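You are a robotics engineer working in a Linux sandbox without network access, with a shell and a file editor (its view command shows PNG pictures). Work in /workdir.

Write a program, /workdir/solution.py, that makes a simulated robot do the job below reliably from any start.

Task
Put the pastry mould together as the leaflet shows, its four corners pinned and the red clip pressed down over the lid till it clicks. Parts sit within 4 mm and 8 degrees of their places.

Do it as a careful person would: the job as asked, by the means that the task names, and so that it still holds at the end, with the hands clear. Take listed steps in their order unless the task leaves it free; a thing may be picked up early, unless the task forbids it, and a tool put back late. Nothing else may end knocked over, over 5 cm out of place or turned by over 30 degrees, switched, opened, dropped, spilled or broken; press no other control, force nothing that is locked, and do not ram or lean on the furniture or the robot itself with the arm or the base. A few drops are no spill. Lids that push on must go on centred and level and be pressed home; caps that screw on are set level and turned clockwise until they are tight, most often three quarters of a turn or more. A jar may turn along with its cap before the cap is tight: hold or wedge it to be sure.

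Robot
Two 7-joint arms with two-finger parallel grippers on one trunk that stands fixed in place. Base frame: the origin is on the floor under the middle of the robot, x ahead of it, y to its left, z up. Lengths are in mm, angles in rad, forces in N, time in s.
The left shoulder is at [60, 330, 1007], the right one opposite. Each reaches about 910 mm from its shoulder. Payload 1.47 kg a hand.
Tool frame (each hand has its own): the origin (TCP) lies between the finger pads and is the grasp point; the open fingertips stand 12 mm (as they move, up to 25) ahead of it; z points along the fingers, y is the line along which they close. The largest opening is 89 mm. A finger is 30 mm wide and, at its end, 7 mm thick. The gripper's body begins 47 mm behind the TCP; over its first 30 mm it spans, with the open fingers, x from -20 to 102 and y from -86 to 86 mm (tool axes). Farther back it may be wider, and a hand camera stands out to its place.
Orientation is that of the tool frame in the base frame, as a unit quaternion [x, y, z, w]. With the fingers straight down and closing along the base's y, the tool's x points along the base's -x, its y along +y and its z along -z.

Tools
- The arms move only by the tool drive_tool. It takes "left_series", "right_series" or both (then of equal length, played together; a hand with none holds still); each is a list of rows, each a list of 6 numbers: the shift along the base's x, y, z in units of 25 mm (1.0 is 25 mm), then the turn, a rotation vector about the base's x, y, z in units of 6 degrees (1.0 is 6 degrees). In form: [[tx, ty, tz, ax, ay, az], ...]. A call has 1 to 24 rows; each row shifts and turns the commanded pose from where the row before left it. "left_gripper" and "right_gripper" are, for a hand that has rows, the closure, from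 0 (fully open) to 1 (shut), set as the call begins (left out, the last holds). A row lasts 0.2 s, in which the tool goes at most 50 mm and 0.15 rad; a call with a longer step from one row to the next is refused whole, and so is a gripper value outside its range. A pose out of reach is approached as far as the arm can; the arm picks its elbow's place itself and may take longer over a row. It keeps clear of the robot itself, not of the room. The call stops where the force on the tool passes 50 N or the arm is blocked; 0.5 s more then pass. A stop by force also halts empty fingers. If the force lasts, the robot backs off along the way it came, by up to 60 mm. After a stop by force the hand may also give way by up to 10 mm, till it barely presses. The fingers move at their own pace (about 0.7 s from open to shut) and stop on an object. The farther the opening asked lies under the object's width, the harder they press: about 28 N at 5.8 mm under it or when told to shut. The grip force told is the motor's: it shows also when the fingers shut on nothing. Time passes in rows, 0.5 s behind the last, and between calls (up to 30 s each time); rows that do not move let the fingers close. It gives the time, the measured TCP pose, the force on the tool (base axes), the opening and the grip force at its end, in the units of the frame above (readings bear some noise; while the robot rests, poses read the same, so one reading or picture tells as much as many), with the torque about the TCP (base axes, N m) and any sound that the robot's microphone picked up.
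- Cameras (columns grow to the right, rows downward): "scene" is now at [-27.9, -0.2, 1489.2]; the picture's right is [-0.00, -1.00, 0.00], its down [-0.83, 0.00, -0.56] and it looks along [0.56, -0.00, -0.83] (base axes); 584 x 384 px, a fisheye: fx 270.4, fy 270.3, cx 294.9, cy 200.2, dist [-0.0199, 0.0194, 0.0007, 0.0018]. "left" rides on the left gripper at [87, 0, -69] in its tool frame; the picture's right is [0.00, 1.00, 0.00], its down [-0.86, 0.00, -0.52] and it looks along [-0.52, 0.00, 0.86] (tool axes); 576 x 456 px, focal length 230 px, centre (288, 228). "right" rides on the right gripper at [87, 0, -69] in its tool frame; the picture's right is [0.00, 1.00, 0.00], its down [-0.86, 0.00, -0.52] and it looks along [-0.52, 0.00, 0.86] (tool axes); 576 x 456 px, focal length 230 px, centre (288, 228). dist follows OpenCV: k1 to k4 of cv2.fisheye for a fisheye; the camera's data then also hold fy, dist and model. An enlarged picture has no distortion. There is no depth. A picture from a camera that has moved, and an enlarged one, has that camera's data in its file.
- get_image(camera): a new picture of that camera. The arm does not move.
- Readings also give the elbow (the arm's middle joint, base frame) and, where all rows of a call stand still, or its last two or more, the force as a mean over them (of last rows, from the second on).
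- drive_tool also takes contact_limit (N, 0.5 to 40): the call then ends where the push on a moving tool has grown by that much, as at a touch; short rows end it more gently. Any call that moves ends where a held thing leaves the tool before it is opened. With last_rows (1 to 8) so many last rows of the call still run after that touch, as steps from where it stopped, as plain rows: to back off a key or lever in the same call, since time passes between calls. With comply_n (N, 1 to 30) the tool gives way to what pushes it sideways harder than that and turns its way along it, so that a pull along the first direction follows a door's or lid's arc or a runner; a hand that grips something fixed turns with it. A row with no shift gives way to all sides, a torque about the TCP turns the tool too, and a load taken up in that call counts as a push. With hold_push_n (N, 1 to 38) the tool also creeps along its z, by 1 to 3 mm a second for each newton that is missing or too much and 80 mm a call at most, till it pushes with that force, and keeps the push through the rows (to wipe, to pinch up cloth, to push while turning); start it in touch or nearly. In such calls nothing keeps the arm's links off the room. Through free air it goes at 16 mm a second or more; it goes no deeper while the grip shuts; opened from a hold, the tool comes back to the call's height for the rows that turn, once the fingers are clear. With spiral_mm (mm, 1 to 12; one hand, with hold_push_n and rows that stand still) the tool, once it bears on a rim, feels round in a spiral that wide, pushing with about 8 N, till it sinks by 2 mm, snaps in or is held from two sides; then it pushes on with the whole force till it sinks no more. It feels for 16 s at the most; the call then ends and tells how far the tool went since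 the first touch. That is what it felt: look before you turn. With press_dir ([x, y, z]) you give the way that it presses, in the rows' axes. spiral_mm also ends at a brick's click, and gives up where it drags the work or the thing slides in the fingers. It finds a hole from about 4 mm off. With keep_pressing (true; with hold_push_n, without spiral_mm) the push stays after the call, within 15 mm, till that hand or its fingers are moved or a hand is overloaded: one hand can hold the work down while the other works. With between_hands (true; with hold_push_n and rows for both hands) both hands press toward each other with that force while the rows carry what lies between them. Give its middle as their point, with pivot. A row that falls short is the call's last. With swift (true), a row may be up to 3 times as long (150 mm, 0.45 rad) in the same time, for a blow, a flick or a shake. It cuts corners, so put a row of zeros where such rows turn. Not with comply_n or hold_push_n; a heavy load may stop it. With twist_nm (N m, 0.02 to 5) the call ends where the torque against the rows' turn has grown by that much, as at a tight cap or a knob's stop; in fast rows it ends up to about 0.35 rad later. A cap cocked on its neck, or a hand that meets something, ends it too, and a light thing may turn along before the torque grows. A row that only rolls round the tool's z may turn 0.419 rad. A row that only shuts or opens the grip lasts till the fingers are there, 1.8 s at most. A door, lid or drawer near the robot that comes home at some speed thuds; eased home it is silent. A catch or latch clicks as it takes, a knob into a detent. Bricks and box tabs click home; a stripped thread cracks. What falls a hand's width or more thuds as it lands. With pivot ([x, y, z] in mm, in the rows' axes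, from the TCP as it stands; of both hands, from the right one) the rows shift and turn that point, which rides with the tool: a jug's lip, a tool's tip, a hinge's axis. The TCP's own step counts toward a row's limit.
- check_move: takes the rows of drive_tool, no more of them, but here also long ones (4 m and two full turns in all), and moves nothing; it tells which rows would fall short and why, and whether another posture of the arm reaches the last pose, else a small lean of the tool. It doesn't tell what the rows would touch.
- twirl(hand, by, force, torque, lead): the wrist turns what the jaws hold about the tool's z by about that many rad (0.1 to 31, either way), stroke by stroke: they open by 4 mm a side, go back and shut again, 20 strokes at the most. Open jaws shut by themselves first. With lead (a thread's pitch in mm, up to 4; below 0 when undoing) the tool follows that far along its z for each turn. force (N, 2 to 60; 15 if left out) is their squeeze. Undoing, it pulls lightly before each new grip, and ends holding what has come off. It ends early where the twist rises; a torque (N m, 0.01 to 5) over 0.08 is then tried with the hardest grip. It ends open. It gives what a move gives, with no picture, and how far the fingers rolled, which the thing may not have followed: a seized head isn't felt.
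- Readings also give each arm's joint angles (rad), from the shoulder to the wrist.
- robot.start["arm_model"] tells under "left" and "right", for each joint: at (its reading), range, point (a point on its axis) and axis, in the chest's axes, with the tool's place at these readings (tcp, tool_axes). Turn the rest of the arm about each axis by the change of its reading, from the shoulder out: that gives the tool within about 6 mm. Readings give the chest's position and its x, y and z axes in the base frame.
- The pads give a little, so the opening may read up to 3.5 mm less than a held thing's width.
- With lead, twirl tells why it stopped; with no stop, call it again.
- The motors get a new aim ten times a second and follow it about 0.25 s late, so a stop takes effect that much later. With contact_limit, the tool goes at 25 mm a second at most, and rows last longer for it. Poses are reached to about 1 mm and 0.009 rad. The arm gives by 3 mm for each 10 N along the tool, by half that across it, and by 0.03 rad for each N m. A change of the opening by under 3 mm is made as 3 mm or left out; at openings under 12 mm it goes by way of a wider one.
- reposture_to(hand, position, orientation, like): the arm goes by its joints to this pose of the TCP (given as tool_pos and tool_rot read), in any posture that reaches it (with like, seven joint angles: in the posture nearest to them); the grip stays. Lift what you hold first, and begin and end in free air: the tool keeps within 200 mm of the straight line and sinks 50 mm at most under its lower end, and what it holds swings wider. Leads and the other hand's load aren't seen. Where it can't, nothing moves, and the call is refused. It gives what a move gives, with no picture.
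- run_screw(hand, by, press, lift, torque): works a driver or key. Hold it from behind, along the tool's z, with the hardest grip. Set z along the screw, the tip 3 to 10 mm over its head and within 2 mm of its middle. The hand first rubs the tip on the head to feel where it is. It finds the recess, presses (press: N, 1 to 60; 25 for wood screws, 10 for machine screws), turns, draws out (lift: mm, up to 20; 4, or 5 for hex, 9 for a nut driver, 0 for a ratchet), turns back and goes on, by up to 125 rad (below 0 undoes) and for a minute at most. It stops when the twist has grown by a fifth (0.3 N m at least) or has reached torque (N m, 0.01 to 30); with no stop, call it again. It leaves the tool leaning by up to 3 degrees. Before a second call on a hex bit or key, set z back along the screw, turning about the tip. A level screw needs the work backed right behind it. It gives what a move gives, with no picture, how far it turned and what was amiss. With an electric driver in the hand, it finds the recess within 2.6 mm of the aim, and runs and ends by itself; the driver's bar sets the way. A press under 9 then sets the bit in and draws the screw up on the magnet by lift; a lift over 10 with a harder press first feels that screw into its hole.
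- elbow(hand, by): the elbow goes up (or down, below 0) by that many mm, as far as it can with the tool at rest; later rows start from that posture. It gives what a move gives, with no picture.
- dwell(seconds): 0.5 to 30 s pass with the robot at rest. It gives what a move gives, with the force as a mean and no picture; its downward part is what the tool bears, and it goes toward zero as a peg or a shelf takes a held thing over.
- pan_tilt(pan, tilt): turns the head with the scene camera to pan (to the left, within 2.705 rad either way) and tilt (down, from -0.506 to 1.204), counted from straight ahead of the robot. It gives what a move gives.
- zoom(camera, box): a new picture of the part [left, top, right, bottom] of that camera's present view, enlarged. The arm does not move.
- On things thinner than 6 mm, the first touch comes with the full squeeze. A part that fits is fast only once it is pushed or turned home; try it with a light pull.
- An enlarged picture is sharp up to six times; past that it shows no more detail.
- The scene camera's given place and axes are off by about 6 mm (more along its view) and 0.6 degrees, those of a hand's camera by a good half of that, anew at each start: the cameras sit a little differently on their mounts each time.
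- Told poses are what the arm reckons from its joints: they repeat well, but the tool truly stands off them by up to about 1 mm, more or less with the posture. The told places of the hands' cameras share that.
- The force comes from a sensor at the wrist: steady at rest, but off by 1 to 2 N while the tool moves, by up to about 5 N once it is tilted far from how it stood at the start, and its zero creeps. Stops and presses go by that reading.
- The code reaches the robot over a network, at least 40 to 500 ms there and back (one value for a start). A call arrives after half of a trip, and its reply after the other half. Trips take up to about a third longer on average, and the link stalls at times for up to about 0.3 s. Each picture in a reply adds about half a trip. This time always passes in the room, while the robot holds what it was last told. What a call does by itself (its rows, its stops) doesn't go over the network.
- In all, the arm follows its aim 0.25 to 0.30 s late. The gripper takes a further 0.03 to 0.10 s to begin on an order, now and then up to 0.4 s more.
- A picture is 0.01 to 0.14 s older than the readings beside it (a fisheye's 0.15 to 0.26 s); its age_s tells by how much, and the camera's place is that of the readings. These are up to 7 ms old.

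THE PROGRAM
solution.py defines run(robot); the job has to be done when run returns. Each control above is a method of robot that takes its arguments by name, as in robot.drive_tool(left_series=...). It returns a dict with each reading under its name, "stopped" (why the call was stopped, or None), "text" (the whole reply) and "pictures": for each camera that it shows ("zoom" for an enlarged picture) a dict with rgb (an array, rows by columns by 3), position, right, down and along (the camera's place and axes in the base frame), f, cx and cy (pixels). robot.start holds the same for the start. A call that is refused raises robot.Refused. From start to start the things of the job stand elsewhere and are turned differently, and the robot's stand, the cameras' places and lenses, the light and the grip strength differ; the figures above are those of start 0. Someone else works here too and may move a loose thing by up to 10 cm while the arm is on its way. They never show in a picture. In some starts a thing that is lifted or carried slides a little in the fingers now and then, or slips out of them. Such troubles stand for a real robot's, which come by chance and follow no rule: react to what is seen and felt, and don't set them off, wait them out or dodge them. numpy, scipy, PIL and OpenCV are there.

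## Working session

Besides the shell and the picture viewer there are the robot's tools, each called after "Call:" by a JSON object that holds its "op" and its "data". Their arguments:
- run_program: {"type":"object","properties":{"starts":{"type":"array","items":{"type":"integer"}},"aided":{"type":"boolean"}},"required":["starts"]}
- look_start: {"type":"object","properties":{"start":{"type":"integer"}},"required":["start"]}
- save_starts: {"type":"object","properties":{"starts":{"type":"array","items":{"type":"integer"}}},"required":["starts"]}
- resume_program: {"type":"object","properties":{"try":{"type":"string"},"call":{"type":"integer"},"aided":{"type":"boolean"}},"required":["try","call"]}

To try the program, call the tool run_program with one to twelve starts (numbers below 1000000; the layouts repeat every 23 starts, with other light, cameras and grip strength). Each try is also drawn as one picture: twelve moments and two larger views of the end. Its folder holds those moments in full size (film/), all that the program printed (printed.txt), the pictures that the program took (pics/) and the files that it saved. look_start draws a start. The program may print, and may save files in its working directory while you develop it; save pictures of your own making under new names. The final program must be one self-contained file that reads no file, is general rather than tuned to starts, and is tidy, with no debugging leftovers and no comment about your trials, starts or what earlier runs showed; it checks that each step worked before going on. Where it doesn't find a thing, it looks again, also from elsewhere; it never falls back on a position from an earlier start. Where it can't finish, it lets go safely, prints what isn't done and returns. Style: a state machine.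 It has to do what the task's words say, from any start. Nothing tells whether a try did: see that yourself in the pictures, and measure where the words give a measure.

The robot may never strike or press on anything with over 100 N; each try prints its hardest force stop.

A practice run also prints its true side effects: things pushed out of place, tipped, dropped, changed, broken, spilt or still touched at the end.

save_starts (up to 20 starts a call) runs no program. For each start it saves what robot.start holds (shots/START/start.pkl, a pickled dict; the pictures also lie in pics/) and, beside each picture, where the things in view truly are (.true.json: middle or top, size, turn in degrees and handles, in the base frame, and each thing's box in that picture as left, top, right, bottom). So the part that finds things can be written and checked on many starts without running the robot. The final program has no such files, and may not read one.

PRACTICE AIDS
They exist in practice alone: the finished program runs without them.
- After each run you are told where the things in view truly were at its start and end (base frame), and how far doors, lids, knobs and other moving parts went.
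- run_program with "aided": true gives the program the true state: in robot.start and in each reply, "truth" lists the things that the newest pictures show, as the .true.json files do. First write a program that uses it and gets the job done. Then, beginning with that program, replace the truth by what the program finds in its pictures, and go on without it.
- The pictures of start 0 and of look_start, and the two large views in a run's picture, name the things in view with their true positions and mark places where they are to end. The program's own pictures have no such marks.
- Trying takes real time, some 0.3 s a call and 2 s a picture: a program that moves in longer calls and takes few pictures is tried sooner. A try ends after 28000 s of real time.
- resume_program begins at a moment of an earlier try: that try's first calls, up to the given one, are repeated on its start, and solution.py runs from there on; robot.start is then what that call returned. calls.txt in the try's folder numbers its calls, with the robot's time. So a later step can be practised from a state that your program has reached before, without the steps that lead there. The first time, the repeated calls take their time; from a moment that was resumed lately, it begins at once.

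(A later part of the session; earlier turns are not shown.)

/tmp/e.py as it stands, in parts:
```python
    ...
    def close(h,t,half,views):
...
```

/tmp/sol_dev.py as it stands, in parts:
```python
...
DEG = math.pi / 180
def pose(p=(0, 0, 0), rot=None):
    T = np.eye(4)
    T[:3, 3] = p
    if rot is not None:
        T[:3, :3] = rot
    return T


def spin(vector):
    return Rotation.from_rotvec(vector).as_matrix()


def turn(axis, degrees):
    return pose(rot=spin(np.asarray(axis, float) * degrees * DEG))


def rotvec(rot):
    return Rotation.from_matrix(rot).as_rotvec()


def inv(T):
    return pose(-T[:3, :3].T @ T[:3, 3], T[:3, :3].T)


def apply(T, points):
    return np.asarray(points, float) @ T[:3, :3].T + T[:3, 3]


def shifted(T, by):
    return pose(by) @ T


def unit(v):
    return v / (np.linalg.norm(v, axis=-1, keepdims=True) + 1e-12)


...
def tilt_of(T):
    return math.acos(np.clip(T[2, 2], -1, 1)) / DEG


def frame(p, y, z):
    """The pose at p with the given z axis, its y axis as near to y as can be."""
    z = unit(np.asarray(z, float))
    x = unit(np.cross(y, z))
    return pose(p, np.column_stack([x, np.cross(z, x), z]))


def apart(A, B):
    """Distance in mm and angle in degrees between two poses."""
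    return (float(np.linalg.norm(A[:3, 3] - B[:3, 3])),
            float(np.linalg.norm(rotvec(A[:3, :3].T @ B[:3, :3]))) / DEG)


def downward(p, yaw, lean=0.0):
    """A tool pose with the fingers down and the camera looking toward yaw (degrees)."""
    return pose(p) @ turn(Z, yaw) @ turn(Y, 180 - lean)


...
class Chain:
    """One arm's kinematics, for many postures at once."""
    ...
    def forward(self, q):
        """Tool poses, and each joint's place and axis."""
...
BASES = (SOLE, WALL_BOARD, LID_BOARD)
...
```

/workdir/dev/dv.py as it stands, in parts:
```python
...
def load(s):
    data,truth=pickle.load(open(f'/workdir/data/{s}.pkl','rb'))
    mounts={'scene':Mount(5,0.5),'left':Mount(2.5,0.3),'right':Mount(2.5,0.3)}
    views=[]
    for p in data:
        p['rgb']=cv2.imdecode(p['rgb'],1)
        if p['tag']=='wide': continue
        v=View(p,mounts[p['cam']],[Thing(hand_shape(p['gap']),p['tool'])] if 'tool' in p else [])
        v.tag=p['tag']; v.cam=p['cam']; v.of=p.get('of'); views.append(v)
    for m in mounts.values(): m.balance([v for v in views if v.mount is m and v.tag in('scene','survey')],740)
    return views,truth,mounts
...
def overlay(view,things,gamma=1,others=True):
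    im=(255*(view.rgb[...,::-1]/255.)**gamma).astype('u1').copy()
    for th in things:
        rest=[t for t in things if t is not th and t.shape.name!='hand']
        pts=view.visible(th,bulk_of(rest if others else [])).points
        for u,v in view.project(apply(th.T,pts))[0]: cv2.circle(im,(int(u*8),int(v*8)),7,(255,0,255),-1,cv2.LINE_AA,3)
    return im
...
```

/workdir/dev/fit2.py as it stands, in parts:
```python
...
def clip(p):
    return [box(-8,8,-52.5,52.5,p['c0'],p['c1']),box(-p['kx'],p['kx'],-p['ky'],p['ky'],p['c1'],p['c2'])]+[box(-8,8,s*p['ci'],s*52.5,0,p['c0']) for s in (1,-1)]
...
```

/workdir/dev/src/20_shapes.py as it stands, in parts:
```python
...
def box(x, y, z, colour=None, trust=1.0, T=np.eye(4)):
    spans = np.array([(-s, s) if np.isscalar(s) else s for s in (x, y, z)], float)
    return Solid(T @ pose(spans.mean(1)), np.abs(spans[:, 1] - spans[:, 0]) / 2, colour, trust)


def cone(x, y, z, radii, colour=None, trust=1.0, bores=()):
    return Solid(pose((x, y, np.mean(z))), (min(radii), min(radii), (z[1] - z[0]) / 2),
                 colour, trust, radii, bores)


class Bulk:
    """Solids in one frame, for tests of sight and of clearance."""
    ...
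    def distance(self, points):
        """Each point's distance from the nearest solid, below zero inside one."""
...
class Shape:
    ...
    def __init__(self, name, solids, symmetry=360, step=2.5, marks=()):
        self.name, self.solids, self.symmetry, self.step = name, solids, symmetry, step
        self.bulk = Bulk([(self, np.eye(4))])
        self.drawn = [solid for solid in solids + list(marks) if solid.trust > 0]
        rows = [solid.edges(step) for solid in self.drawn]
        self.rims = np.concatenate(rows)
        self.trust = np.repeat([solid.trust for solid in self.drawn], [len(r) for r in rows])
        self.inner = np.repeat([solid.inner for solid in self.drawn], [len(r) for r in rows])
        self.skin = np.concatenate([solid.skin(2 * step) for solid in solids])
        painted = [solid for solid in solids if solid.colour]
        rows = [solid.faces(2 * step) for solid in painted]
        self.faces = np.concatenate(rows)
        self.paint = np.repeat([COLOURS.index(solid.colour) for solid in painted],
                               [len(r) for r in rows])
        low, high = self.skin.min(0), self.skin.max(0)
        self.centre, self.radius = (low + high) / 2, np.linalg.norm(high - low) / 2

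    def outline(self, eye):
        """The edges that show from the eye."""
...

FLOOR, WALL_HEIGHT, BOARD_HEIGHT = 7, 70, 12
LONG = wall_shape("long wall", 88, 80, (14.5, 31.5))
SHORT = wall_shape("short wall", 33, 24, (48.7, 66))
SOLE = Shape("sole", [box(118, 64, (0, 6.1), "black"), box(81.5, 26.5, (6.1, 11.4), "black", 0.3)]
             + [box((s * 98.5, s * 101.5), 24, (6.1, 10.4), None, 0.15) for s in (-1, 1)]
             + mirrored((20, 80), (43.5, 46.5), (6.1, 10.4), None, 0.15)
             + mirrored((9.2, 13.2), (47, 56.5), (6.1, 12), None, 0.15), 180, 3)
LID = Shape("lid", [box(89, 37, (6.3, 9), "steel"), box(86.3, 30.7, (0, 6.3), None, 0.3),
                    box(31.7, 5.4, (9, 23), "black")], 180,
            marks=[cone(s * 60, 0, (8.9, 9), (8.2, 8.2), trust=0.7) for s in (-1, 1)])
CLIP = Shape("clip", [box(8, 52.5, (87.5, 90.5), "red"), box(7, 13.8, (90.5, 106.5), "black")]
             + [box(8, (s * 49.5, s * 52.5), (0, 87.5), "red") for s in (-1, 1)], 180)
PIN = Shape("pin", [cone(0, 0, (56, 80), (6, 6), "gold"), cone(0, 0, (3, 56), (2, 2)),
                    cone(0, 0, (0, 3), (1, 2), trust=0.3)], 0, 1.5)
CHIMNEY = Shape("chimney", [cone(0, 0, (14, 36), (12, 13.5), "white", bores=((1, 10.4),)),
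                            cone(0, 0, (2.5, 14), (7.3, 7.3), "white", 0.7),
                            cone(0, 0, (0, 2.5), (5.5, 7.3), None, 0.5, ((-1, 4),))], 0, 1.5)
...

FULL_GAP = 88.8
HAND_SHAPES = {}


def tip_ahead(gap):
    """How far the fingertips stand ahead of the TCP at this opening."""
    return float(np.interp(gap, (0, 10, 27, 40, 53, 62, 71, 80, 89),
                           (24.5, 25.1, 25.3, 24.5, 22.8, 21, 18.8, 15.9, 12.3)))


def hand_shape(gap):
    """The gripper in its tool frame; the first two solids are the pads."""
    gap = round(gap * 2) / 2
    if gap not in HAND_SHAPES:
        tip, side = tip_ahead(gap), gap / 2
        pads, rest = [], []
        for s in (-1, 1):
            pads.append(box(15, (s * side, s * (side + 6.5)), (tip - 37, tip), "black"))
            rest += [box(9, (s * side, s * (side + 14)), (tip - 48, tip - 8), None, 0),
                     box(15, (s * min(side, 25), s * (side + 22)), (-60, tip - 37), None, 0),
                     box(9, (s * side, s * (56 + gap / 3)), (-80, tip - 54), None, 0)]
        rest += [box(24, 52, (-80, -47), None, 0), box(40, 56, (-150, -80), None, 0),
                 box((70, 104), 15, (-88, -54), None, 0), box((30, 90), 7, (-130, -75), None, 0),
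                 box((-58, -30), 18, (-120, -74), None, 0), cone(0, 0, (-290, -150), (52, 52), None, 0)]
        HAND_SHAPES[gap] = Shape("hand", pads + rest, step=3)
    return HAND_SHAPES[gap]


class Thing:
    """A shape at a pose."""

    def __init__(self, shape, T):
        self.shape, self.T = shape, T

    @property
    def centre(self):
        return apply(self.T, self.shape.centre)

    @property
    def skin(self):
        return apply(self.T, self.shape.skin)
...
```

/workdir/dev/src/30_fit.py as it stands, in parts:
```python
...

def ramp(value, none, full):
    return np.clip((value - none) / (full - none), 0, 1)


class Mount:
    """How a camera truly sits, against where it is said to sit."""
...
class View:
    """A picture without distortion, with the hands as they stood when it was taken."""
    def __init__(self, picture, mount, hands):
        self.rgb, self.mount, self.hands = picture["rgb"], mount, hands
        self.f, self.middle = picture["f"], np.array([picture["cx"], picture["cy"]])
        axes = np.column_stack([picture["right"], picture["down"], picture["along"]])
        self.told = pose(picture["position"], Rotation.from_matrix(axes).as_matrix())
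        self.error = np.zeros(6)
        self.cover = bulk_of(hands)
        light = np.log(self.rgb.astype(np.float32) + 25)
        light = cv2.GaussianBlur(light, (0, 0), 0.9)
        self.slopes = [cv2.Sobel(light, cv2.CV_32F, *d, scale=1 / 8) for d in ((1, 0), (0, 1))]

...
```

```bash
cd /workdir
python3 - <<'E'
p='/workdir/dev/src/20_shapes.py'; s=open(p).read()
s=s.replace('''        low, high = self.skin.min(0), self.skin.max(0)
        self.centre, self.radius = (low + high) / 2, np.linalg.norm(high - low) / 2
''','''        low, high = self.skin.min(0), self.skin.max(0)
        self.centre, self.half = (low + high) / 2, (high - low) / 2
        self.radius = np.linalg.norm(self.half)
''')
a=s.index('FULL_GAP = 88.8')
s=s[:a]+'''FULL_GAP = 88.8


def tip_ahead(gap):
    """How far the fingertips stand ahead of the TCP at this opening."""
    return float(np.interp(gap, (0, 10, 27, 40, 53, 62, 71, 80, 89),
                           (24.5, 25.1, 25.3, 24.5, 22.8, 21, 18.8, 15.9, 12.3)))


class Outfit:
    """A piece of the robot: solids, and points on them with the margin that each should keep."""

    def __init__(self, groups):
        self.solids = [solid for solids, _, _ in groups for solid in solids]
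        skins = [np.concatenate([solid.skin(step) for solid in solids]) for solids, step, _ in groups]
        self.skin = np.concatenate(skins)
        self.margin = np.repeat([margin for _, _, margin in groups], [len(skin) for skin in skins])
        self.bulk = Bulk([(self, np.eye(4))])
        self.centre = (self.skin.min(0) + self.skin.max(0)) / 2
        self.half = self.skin.max(0) - self.centre


@functools.lru_cache(None)
def hand_shape(gap):
    """The gripper in its tool frame, at an opening of whole millimetres."""
    tip, side = tip_ahead(gap), gap / 2
    pads, links = [], []
    for s in (-1, 1):
        pads.append(box(15, (s * side, s * (side + 6.5)), (tip - 37, tip)))
        links += [box(9, (s * (side + 3), s * (side + 14)), (tip - 48, tip - 10)),
                  box(15, (s * min(side + 3, 25), s * (side + 22)), (-60, tip - 37)),
                  box(9, (s * (side + 3), s * (56 + gap / 3)), (-80, tip - 54))]
    body = [box(24, 52, (-80, -47)), box(40, 56, (-150, -80)), box((70, 104), 15, (-88, -54)),
            box((30, 90), 7, (-130, -75)), box((-58, -30), 18, (-120, -74)),
            cone(0, 0, (-290, -150), (52, 52))]
    return Outfit([(pads, 4.5, 0.0), (links, 7, 1.0), (body, 13, 6.0)])


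FOREARM = Outfit([([cone(0, 0, (-50, 400), (62, 62))], 40, 0.0)])
UPPER_ARM = Outfit([([cone(0, 0, (-50, 350), (62, 62))], 40, 0.0)])


class Thing:
    """A shape at a pose."""

    def __init__(self, shape, T):
        self.shape, self.T = shape, T

    @property
    def centre(self):
        return apply(self.T, self.shape.centre)

    @property
    def skin(self):
        return apply(self.T, self.shape.skin)


def bulk_of(things, count=None):
    return Bulk([(thing.shape, thing.T) for thing in things], count)


def distances(points, things, far=40.0):
    """Each point's distance from the nearest of the things, up to far."""
    result = np.full(len(points), far)
    for thing in things:
        local = apply(inv(thing.T), points)
        near = (np.abs(local - thing.shape.centre) < thing.shape.half + far).all(1)
        if near.any():
            result[near] = np.minimum(result[near], thing.shape.bulk.distance(local[near]))
    return result


'''
open(p,'w').write(s)
p='/workdir/dev/dv.py'; s=open(p).read()
s=s.replace("hand_shape(p['gap'])","hand_shape(round(p['gap']))").replace(" and t.shape.name!='hand'","")
open(p,'w').write(s)
E
cat > dev/src/50_robot.py <<'E'
# ---------------------------------------------------------------- the robot

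class Trouble(Exception):
    """Things are not as they were thought to be."""


def pose_of(picture):
    axes = np.column_stack([picture["right"], picture["down"], picture["along"]])
    return pose(picture["position"], Rotation.from_matrix(axes).as_matrix())


def between(A, B, count):
    """Poses along the straight way from A to B, B included."""
    twist = rotvec(B[:3, :3] @ A[:3, :3].T)
    return [pose(A[:3, 3] + u * (B[:3, 3] - A[:3, 3]), spin(u * twist) @ A[:3, :3])
            for u in np.arange(1, count + 1) / count]


def backed(T, by):
    """The tool pose, drawn back along its fingers."""
    return T @ pose((0, 0, -by))


class Rig:
    """The robot, and what it knows of the things on the worktop."""

    def __init__(self, robot):
        self.robot, self.readings = robot, dict(robot.start)
        self.left, self.right = self.arms = Arm(self, "left", 1), Arm(self, "right", -1)
        self.head, self.lens = Mount(6, 0.6), robot.start["pictures"]["scene"]
        self.table, self.things = WORKTOP, []

    def call(self, control, **arguments):
        try:
            reply = getattr(self.robot, control)(**arguments)
        except self.robot.Refused as refusal:
            raise Trouble(f"{control} was refused: {refusal}") from refusal
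        self.readings.update(reply)
        for arm in self.arms:
            if arm.held:
                arm.held.T = arm.T @ arm.hold
        return reply

    def other(self, arm):
        return self.right if arm is self.left else self.left

    def face_worktop(self):
        self.call("pan_tilt", pan=0, tilt=0.9)
        self.lens = self.call("get_image", camera="scene")["pictures"]["scene"]

    def zoom(self, camera, mount, middle, half, size):
        half = np.minimum(half, np.array(size) / 2)
        middle = np.clip(middle, half, size - half)
        box_ = [float(v) for v in (*(middle - half), *(middle + half))]
        picture = self.call("zoom", camera=camera, box=box_)["pictures"]["zoom"]
        return View(picture, mount, [piece for arm in self.arms for piece in arm.body()])

    def glance(self, point, half=150):
        """An enlarged picture from the head, of what lies within half of the point."""
        lens = self.lens
        q = apply(inv(pose_of(lens)), point)
        angle = math.atan2(math.hypot(q[0], q[1]), q[2])
        bent = angle * np.polyval([*lens["dist"][::-1], 1], angle ** 2)
        middle = np.array([lens["cx"], lens["cy"]]) + lens["f"] * bent * unit(q[:2])
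        size = lens["rgb"].shape[1::-1]
        half = max(lens["f"] * half / np.linalg.norm(q), size[0] / 12)
        return self.zoom("scene", self.head, middle, np.array([half, half]), size)

    def leeway(self, tool, gap, things):
        """How much room the hand would have to spare among the things and over the worktop."""
        hand = hand_shape(round(gap))
        points = apply(tool, hand.skin)
        return (np.minimum(distances(points, things), points[:, 2] - self.table) - hand.margin).min()


class Arm:
    """One arm with its hand and camera. hold is the pose of the held thing in the tool frame."""

    def __init__(self, rig, side, sign):
        self.rig, self.side, self.sign = rig, side, sign
        start = rig.robot.start
        chest = pose(start["chest position"], np.array(start["chest axes"]).T)
        self.chain = Chain(start["arm_model"][side], chest)
        self.lens, self.mount = start["pictures"][side], Mount(3.5, 0.35)
        self.camera = inv(self.T) @ pose_of(self.lens)
        self.aim = self.T
        self.held = self.hold = self.width = None
        self.home = downward((250, sign * 640, 1050), 180 + sign * 20)

    def read(self, name):
        return self.rig.readings[f"{self.side}_{name}"]

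    @property
    def T(self):
        return pose(self.read("tool_pos"), Rotation.from_quat(self.read("tool_rot")).as_matrix())

    @property
    def q(self):
        return np.array(self.read("joint angles"))

    @property
    def gap(self):
        return self.read("finger_gap")

    def limbs(self, q):
        joints = self.chain.forward(q[None])[1][0]
        return [Thing(shape, frame(joints[a], (0.3, 1, 0.2), joints[b] - joints[a]))
                for shape, a, b in ((FOREARM, 3, 5), (UPPER_ARM, 1, 3))]

    def body(self):
        return [Thing(hand_shape(round(self.gap)), self.T)] + self.limbs(self.q)

    def look(self, point, half):
        """An enlarged picture from the hand, of what lies within half of the point."""
        lens, q = self.lens, apply(inv(self.T @ self.camera), point)
        size, scale = np.array(lens["rgb"].shape[1::-1]), lens["f"] / max(q[2], 20)
        middle = np.array([lens["cx"], lens["cy"]]) + scale * q[:2]
        return self.rig.zoom(self.side, self.mount, middle,
                             size * np.clip(scale * half / size[1], 1 / 12, 1 / 2), size)

    def move(self, control, goal, **arguments):
        """Make one moving call. True if a touch ended it."""
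        stopped = self.rig.call(control, **arguments)["stopped"]
        off, turned = apart(goal, self.T)
        self.aim = goal if off < 1.3 and turned < 0.6 and not stopped else self.T
        if self.held and self.gap < self.width - max(1.3, 0.2 * self.width):
            name, self.held = self.held.shape.name, None
            raise Trouble(f"the {name} slipped out of the {self.side} hand")
        if stopped and "as much as was asked" not in stopped:
            raise Trouble(f"the {self.side} arm was stopped: {stopped}")
        if off > 8 and not stopped:
            raise Trouble(f"the {self.side} arm fell short by {off:.0f} mm")
        return bool(stopped)

    def drive(self, goal, step=40.0, limit=None):
        """Go straight to the goal, or till the push has grown by limit. True after such a touch."""
        off, turned = apart(goal, self.aim)
        count = max(1, math.ceil(max(off / step, turned / 7)))
        way = between(self.aim, goal, count)
        options = {"contact_limit": limit} if limit else {}
        for first in range(0, count, 24):
            rows, end = len(way[first:first + 24]), way[first:first + 24][-1]
            row = np.concatenate([(end[:3, 3] - self.aim[:3, 3]) / 25,
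                                  rotvec(end[:3, :3] @ self.aim[:3, :3].T) / (6 * DEG)]) / rows
            if self.move("drive_tool", end, **{f"{self.side}_series": [row.tolist()] * rows}, **options):
                return True
        return False

    def feel(self, goal, slow=8.0, limit=5.0):
        """Go to the goal, the last stretch slowly. True if a touch came first."""
        way = goal[:3, 3] - self.aim[:3, 3]
        if np.linalg.norm(way) > slow + 3 and self.drive(shifted(goal, -slow * unit(way)), 5, limit):
            return True
        return self.drive(goal, 1.5, limit)

    def open(self, gap):
        self.held = None
        if abs(gap - self.gap) > 1.5:
            closure = float(np.clip(1 - gap / FULL_GAP, 0, 1))
            self.move("drive_tool", self.aim, **{f"{self.side}_series": [[0] * 6] * 2,
                                                 f"{self.side}_gripper": closure})

    def seize(self, thing, width):
        """Shut on the thing; a wrong opening means that it is not what was caught."""
        self.open(0)
        if not max(1.3, width - 4.5) < self.gap < width + 2.5:
            raise Trouble(f"the {self.side} hand closed to {self.gap} mm on the {thing.shape.name}")
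        self.held, self.hold, self.width = thing, inv(self.T) @ thing.T, self.gap

    def obstacles(self):
        return [thing for thing in self.rig.things if thing is not self.held] + self.rig.other(self).body()

    def leeway(self, tools):
        """The least room to spare, for the hand and its load, at each of the tool poses."""
        things, rig, spare = self.obstacles(), self.rig, []
        for tool in tools:
            spare.append(rig.leeway(tool, self.gap, things))
            if self.held:
                points = apply(tool @ self.hold, self.held.shape.skin[::3])
                spare[-1] = min(spare[-1], distances(points, things).min(), points[:, 2].min() - rig.table)
        return np.array(spare)

    def straight_is_clear(self, A, B):
        """Whether the straight way is in reach and nowhere much tighter than at its ends."""
        off, turned = apart(A, B)
        way = [A] + between(A, B, math.ceil(max(off / 20, turned / 8, 1)))
        q, room = self.chain.postures(way)
        if room[1:].min() < 0 or np.abs(np.diff(q, axis=0)).max() > 0.6:
            return False
        spare = self.leeway(way)
        return spare.min() >= min(spare[0], spare[-1], 12) - 1

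    def overhead(self, tool, height):
        """A pose over this one, drawn in if need be, with hand and load that high over the worktop."""
        points = hand_shape(round(self.gap)).skin
        if self.held:
            points = np.concatenate([points, apply(self.hold, self.held.shape.skin)])
        rise = max(0, self.rig.table + height - apply(tool, points)[:, 2].min())
        inward = unit((self.chain.shoulder - tool[:3, 3]) * (1, 1, 0))
        options = [shifted(tool, rise * (Z + k * inward)) for k in (0, 0.25, 0.5, 0.8, -0.3)]
        q, room = self.chain.postures(options)
        return next(((T, posture) for T, posture, r in zip(options, q, room) if r > 0.01), (None, None))

    def swing(self, goal, q):
        self.move("reposture_to", goal, hand=self.side, position=goal[:3, 3].tolist(), like=q.tolist(),
                  orientation=Rotation.from_matrix(goal[:3, :3]).as_quat().tolist())

    def swing_is_clear(self, start, end):
        count = math.ceil(np.abs(end - start).max() / 0.1) + 2
        spare = self.leeway(self.chain.forward(np.linspace(start, end, count))[0])
        return spare.min() >= max(8, min(spare[0], spare[-1], 28) - 3)

    def travel(self, goal):
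        """Go to the goal: straight if that is near and clear, else over the top of everything."""
        off, turned = apart(self.aim, goal)
        if off < 130 and turned < 30 and self.straight_is_clear(self.aim, goal):
            self.drive(goal)
            return
        middle = downward((380, self.sign * 300, self.rig.table + 340), 180)
        for detour, height in itertools.product(([], [middle]), (60, 110, 150, 190, 240, 300)):
            (up, first), (over, last) = self.overhead(self.aim, height), self.overhead(goal, height)
            if up is None or over is None:
                continue
            postures = [first, *(self.chain.postures([T])[0][0] for T in detour), last]
            if (all(self.swing_is_clear(a, b) for a, b in zip(postures, postures[1:]))
                    and self.straight_is_clear(self.aim, up) and self.straight_is_clear(over, goal)):
                if apart(up, self.aim)[0] > 1:
                    self.drive(up)
                for T, q in zip([*detour, over], postures[1:]):
                    self.swing(T, q)
                if apart(over, goal)[0] > 0.01:
                    self.drive(goal)
                return
        raise Trouble(f"the {self.side} arm finds no clear way")

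    def park(self):
        if apart(self.T, self.home)[0] > 30:
            self.travel(self.home)

    def viewpoint(self, point, distance, yaw, slant):
        """A tool pose from which the camera sees the point, toward yaw and slant degrees off plumb."""
        inward = unit((self.chain.shoulder - point) * (1, 1, 0))
        options = []
        for pull, swerve in itertools.product((0, 0.2, 0.4, 0.6), (0, 25, -25, 50, -50)):
            heading = turn(Z, yaw + swerve)
            way = unit(apply(heading, (math.sin(slant * DEG), 0, -math.cos(slant * DEG))) - pull * inward)
            tool = frame((0, 0, 0), heading[:3, 1], way) @ turn(Y, 13)
            options.append(shifted(tool, point - distance * way - apply(tool, self.camera[:3, 3])))
        room = self.chain.postures(options)[1]
        return next((T for T, r in zip(options, room) if r > 0.08 and self.leeway([T])[0] > 20), None)

    def inspect(self, point, half, yaws, distance=260, slant=20):
        """Pictures of the point from each of these sides that the arm can get to."""
        views = []
        for yaw in yaws:
            tool = self.viewpoint(np.array(point, float), distance, yaw, slant)
            if tool is not None:
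                self.travel(tool)
                views.append(self.look(point, half))
        return views


E
cat > dev/src/60_plan.py <<'E'
# ---------------------------------------------------------------- grips and plans

HOVER, LIFT = 70, 45


class Grip:
    """A way to hold a part.

    T is the tool's pose in the part's frame once it holds. pick is the pose in which it shuts:
    with a skew, the part turns into line as the fingers close. With feel, the fingertips find
    their depth by touch.
    """

    def __init__(self, tip, closing, approach, width, cost, skew=0, feel=False, spare=(22, 12, 7)):
        at_tip = frame(tip, closing, approach)
        self.T = backed(at_tip, tip_ahead(width))
        pivot = 0 if feel else 10
        self.pick = backed(backed(at_tip, pivot) @ turn(X, skew), tip_ahead(width) - pivot)
        self.width, self.skew, self.feel = width, skew, feel
        self.cost = cost + (abs(skew) / 10) ** 1.3 * 1.5
        self.gaps = [min(width + more, FULL_GAP) for more in spare]


def pinches(corner, closing, down, width, tilts=(0,), skews=(0,), cost=0.0, **options):
    """Grips along down, tilted about the closing line so that no fingertip passes the corner."""
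    closing, down = np.array(closing, float), np.array(down, float)
    return [Grip(np.array(corner) - down * 15 * abs(math.sin(tilt * DEG)), sign * closing,
                 spin(closing * tilt * DEG) @ down, width, cost + abs(tilt) / 15, skew, **options)
            for tilt in tilts for skew in skews for sign in (-1, 1)]


def round_grips(width, rows):
    """Grips on a round part: tilt from its axis, then height and depth of a pad's leading corner."""
    grips = []
    for tilt, height, depth in rows:
        approach = spin(-Y * tilt * DEG) @ -Z
        tip = np.array([depth, 0, height]) - 15 * unit(np.cross(approach, Y)) * np.sign(90 - tilt)
        grips += [Grip(tip, sign * Y, approach, width, tilt / 12, spare=(20, 12, 7)) for sign in (-1, 1)]
    return grips


def wall_grips(offsets):
    grips = []
    for x in offsets:
        grips += pinches((x, 0, 45), Y, -Z, 3, (0, 15, -15, 30, -30), (0, 10, -10, 20, -20), abs(x) / 30)
        for side in (-1, 1):
            grips += pinches((x, side * 2.2, 1.5), Z, -side * Y, 3, skews=(0, 10, -10, 18, -18, 26, -26),
                             cost=4 + abs(x) / 20, feel=True, spare=(12,))
    return grips


GRIPS = {
    SOLE: [grip for x in (0, 15, -15) for grip in
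           pinches((x, 0, 7.5), Y, -Z, 53, (0, 7, -7), cost=abs(x) / 8, feel=True, spare=(13,))],
    LONG: wall_grips((0, 25, -25, 50, -50)),
    SHORT: wall_grips((0, 8, -8)) + [
        grip for side in (-1, 1) for depth in (3.5, 2) for grip in
        pinches((0, -side * depth, 22), X, -side * Y, 66, (0, 15, -15, 30, -30), cost=5 - depth / 2,
                spare=(16, 10))],
    PIN: round_grips(12, [(0, 62, 15), (15, 67, 12), (45, 74, 4.8)]),
    LID: pinches((0, 0, 11), Y, -Z, 10.8, (0, 12, -12, 24, -24))
    + pinches((0, 0, 10.5), X, -Z, 63.4, (0, 12, -12, 22, -22), cost=1, spare=(16, 10))
    + pinches((0, 0, 10), Y, Z, 74, cost=4, spare=(14,)),
    CLIP: pinches((0, 0, 92), Y, -Z, 27.6, (0, 12, -12))
    + pinches((0, 0, 92), X, -Z, 14, (0, 12, -12), cost=2)
    + [grip for side in (-1, 1) for end in (-1, 1) for grip in
       pinches((side * 4, end * 51, 35), Y, side * X, 3, (0, 20, -20), cost=4)],
    CHIMNEY: round_grips(26.5, [(0, 18, 15), (18, 26, 12), (42, 35.5, 10.5), (50, 38, 10.5),
                                (135, 14, 10.5)]),
}


def symmetries(shape):
    return [turn(Z, a) for a in range(0, 360, shape.symmetry or 20)]


def strain(arm, tools):
    """What each row of tool poses costs the arm; infinite where it cannot pass through them."""
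    tools = np.array(tools)
    q, room = arm.chain.postures(tools.reshape(-1, 4, 4))
    q, room = q.reshape(*tools.shape[:2], 7), room.reshape(tools.shape[:2]).min(1)
    smooth = np.abs(q - q[:, :1]).max((1, 2)) < 1.0
    return np.where((room > 0.025) & smooth, 8 * np.maximum(0, 0.3 - room), np.inf)


def lean_of(tool):
    return 180 - tilt_of(tool)


class Pick:
    """How an arm is to take a part that lies as T says."""

    def __init__(self, arm, grip, symmetry, cost):
        self.arm, self.grip, self.symmetry, self.cost = arm, grip, symmetry, cost
        self.gap = grip.gaps[0]

    def tool(self, part):
        return part.T @ self.symmetry @ self.grip.pick


class Planner:
    """Finds grips, places and meetings that are in reach and clear of everything."""

    def __init__(self, rig):
        self.rig = rig

    def fits(self, tool, gap, part, things, spare, depths=(0, 12, 30, HOVER)):
        """Whether the open hand can come in along its fingers to this pose at the part."""
        firm = [thing for thing in things if thing.shape in BASES or thing is part]
        loose = [thing for thing in things if thing not in firm]
        hand = hand_shape(round(gap))
        for depth in depths:
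            points = apply(backed(tool, depth), hand.skin)
            if ((distances(points, loose) - hand.margin).min() < spare
                    or self.rig.leeway(backed(tool, depth), gap, firm) < 0):
                return False
        return True

    def opening(self, pick, part, spare):
        """The widest of the grip's openings with which the part can be taken, or None."""
        grip, tool, things = pick.grip, pick.tool(part), self.rig.things
        others = [thing for thing in things if thing is not part]
        if self.rig.leeway(tool, grip.width, others) < 0:
            return None
        if grip.skew:
            points = apply(tool @ inv(grip.T), part.shape.skin)
            bases = [thing for thing in others if thing.shape in BASES]
            if min(distances(points, bases).min(), points[:, 2].min() - self.rig.table) < -3:
                return None
        if grip.feel:
            tool = backed(tool, 3.5)
        return next((gap for gap in grip.gaps if self.fits(tool, gap, part, things, spare)), None)

    def picks(self, part):
        """The ways in which an arm can reach the part, the cheapest first."""
        picks = [Pick(arm, grip, symmetry, grip.cost) for arm in self.rig.arms
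                 for grip in GRIPS[part.shape] for symmetry in symmetries(part.shape)
                 if np.linalg.norm(part.centre - arm.chain.shoulder) < 920]
        picks = [pick for pick in picks if lean_of(pick.tool(part)) < 53]
        for arm in self.rig.arms:
            own = [pick for pick in picks if pick.arm is arm]
            tools = [pick.tool(part) for pick in own]
            rows = [(T, backed(T, HOVER), shifted(T, LIFT * Z)) for T in tools]
            for pick, tool, cost in zip(own, tools, strain(arm, rows) if own else ()):
                pick.cost += cost + lean_of(tool) / 30 + 0.4 * abs(tool[0, 0])
        return sorted((pick for pick in picks if pick.cost < np.inf), key=lambda pick: pick.cost)

    def place(self, arm, part, hold, width, goals, rise=60):
        """The cheapest (cost, pose) among the goals at which the arm can set the part down, or None."""
        poses = [goal @ symmetry for goal in goals for symmetry in symmetries(part.shape)]
        rank = np.repeat(np.arange(len(goals)), len(poses) // len(goals)) * 0.3
        tools = [T @ inv(hold) for T in poses]
        keep = [k for k, tool in enumerate(tools) if lean_of(tool) < 53]
        if not keep:
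            return None
        costs = strain(arm, [(tools[k], shifted(tools[k], rise * Z), backed(tools[k], HOVER)) for k in keep])
        costs += [rank[k] + lean_of(tools[k]) / 15 + abs(tools[k][0, 0]) + max(0, -tools[k][0, 0])
                  for k in keep]
        others = [thing for thing in self.rig.things if thing is not part]
        for spare in (3, 0.5):
            for index in np.argsort(costs)[:np.isfinite(costs).sum()][:40]:
                tool = tools[keep[index]]
                if (self.rig.leeway(tool, width, others) > -0.5
                        and self.fits(tool, min(width + RELEASE, FULL_GAP), None, others, spare, (0, 15))):
                    return costs[index], poses[keep[index]]
        return None

    def meeting(self, giver, part, hold, width, goals):
        """Where the part can pass to the other hand for its goal: (giver's tool pose, taker's grip)."""
        taker, options = self.rig.other(giver), []
        giving = [Thing(hand_shape(round(width + RELEASE)), inv(hold))]
        leaving = [Thing(giving[0].shape, backed(inv(hold), 25))]
        for grip in sorted(GRIPS[part.shape], key=lambda grip: grip.cost):
            if grip.skew or grip.feel or len(options) >= 4:
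                continue
            hand = hand_shape(round(grip.gaps[0]))
            apart_by = min(distances(apply(backed(grip.T, depth), hand.skin), giving + leaving).min()
                           for depth in (0, 25, 50))
            if apart_by > 9 and self.place(taker, part, inv(grip.T), grip.width, goals):
                options.append((grip, grip.cost + 3 * max(0, 1 - apart_by / 35)))
        trials = []
        for (grip, cost), yaw, tip, y in itertools.product(options, range(0, 360, 30), (0, 20, -20),
                                                           (0, 90, -90)):
            one, two = inv(hold)[:3, 2], grip.T[:3, 2]
            down = unit(one + two + 0.1 * np.cross(one, grip.T[:3, 1]))
            T = downward((430, y, self.rig.table + 250), yaw) @ turn(X, tip) @ inv(
                frame(part.shape.centre, one - two, down))
            if giver.sign * (T[:3, :3] @ (two - one))[1] > 0.3 * np.linalg.norm(two - one):
                trials.append((T @ inv(hold), T @ grip.T, grip, cost + abs(tip) / 20 + abs(y) / 200))
        if not trials:
            return None
        costs = (strain(giver, [(T, backed(T, HOVER)) for T, _, _, _ in trials])
                 + strain(taker, [(T, backed(T, HOVER)) for _, T, _, _ in trials])
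                 + [cost for _, _, _, cost in trials])
        others = [thing for thing in self.rig.things if thing is not part]
        for index in np.argsort(costs)[:np.isfinite(costs).sum()]:
            give, take, grip, _ = trials[index]
            limbs = [arm.limbs(arm.chain.postures([T])[0][0]) for arm, T in ((giver, give), (taker, take))]
            points = np.concatenate([limb.skin for limb in limbs[0]])
            if (distances(points, limbs[1], 80).min() > 60
                    and min(self.rig.leeway(T, FULL_GAP, others) for T in (give, take)) > 25):
                return give, grip
        return None

    def pick(self, part, onward):
        """The cheapest way to take the part after which onward(pick) gives a cost, or None."""
        picks, known, best = self.picks(part), {}, None
        for spare, penalty in ((4, 0), (1.2, 3)):
            for pick in picks:
                if best and pick.cost + penalty >= best[0] - 0.5:
                    break
                key = (pick.arm.side, pick.grip.T.tobytes())
                if known.get(key, 0) is None:
                    continue
                gap = self.opening(pick, part, spare)
                if gap is None:
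                    continue
                if key not in known:
                    known[key] = onward(pick)
                if known[key] is not None:
                    cost = pick.cost + penalty + known[key] + (pick.grip.gaps[0] - gap) / 8
                    if not best or cost < best[0]:
                        best = cost, pick, gap
        if not best:
            return None
        best[1].gap = best[2]
        return best[1]


E
sed -i 's/^HOVER, LIFT = 70, 45/HOVER, LIFT, RELEASE = 70, 45, 11/' dev/src/60_plan.py
sed -i 's/^FLOOR, WALL_HEIGHT, BOARD_HEIGHT = 7, 70, 12/WORKTOP, FLOOR, WALL_HEIGHT, BOARD_HEIGHT = 740.0, 7, 70, 12/' dev/src/20_shapes.py
python3 - <<'E'
p='/workdir/dev/src/30_fit.py'; s=open(p).read()
s=s.replace('''        axes = np.column_stack([picture["right"], picture["down"], picture["along"]])
        self.told = pose(picture["position"], Rotation.from_matrix(axes).as_matrix())
''','''        self.told = pose_of(picture)
''')
s=s.replace('''def ramp(value''','''def pose_of(picture):
    axes = np.column_stack([picture["right"], picture["down"], picture["along"]])
    return pose(picture["position"], Rotation.from_matrix(axes).as_matrix())


def ramp(value''')
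open(p,'w').write(s)
p='/workdir/dev/src/50_robot.py'; s=open(p).read()
a=s.index('def pose_of'); b=s.index('def between')
s=s[:a]+s[b:]
open(p,'w').write(s)
E
cat > /tmp/a.py <<'E'
exec(open('/workdir/dev/dv.py').read())
for sh in (PIN,CHIMNEY):
    for g in GRIPS[sh][::2]:
        t=tip_ahead(g.width); print(sh.name,g.T[:3,2],apply(g.T,[[15,0,t],[-15,0,t]]).tolist())
print({k.name:len(v) for k,v in GRIPS.items()},len(hand_shape(25).skin))
E
python3 /tmp/a.py | sed -E 's/([0-9]\.[0-9])[0-9]+/\1/g'
```

```text
pin [ 0.  0. -1.] [[15.0, 0.0, 62.0], [-14.9, 0.0, 62.0]]
pin [ 0.2  0.   -0.9] [[12.0, 0.0, 67.0], [-16.9, 0.0, 59.2]]
pin [ 0.7  0.   -0.7] [[4.8, 0.0, 74.0], [-16.4, 0.0, 52.7]]
chimney [ 0.  0. -1.] [[15.0, 0.0, 18.0], [-14.9, 0.0, 18.0]]
chimney [ 0.3  0.   -0.9] [[12.0, 0.0, 26.0], [-16.5, 0.0, 16.7]]
chimney [ 0.6  0.   -0.7] [[10.5, 0.0, 35.5], [-11.7, 0.0, 15.4]]
chimney [ 0.7  0.   -0.6] [[10.5, 0.0, 38.0], [-8.7, 0.0, 15.0]]
chimney [0.7 0.   0.7] [[-10.7, 0.0, 35.2], [10.5, 0.0, 13.9]]
{'sole': 18, 'long wall': 390, 'short wall': 274, 'pin': 6, 'lid': 22, 'clip': 36, 'chimney': 10} 2216
```

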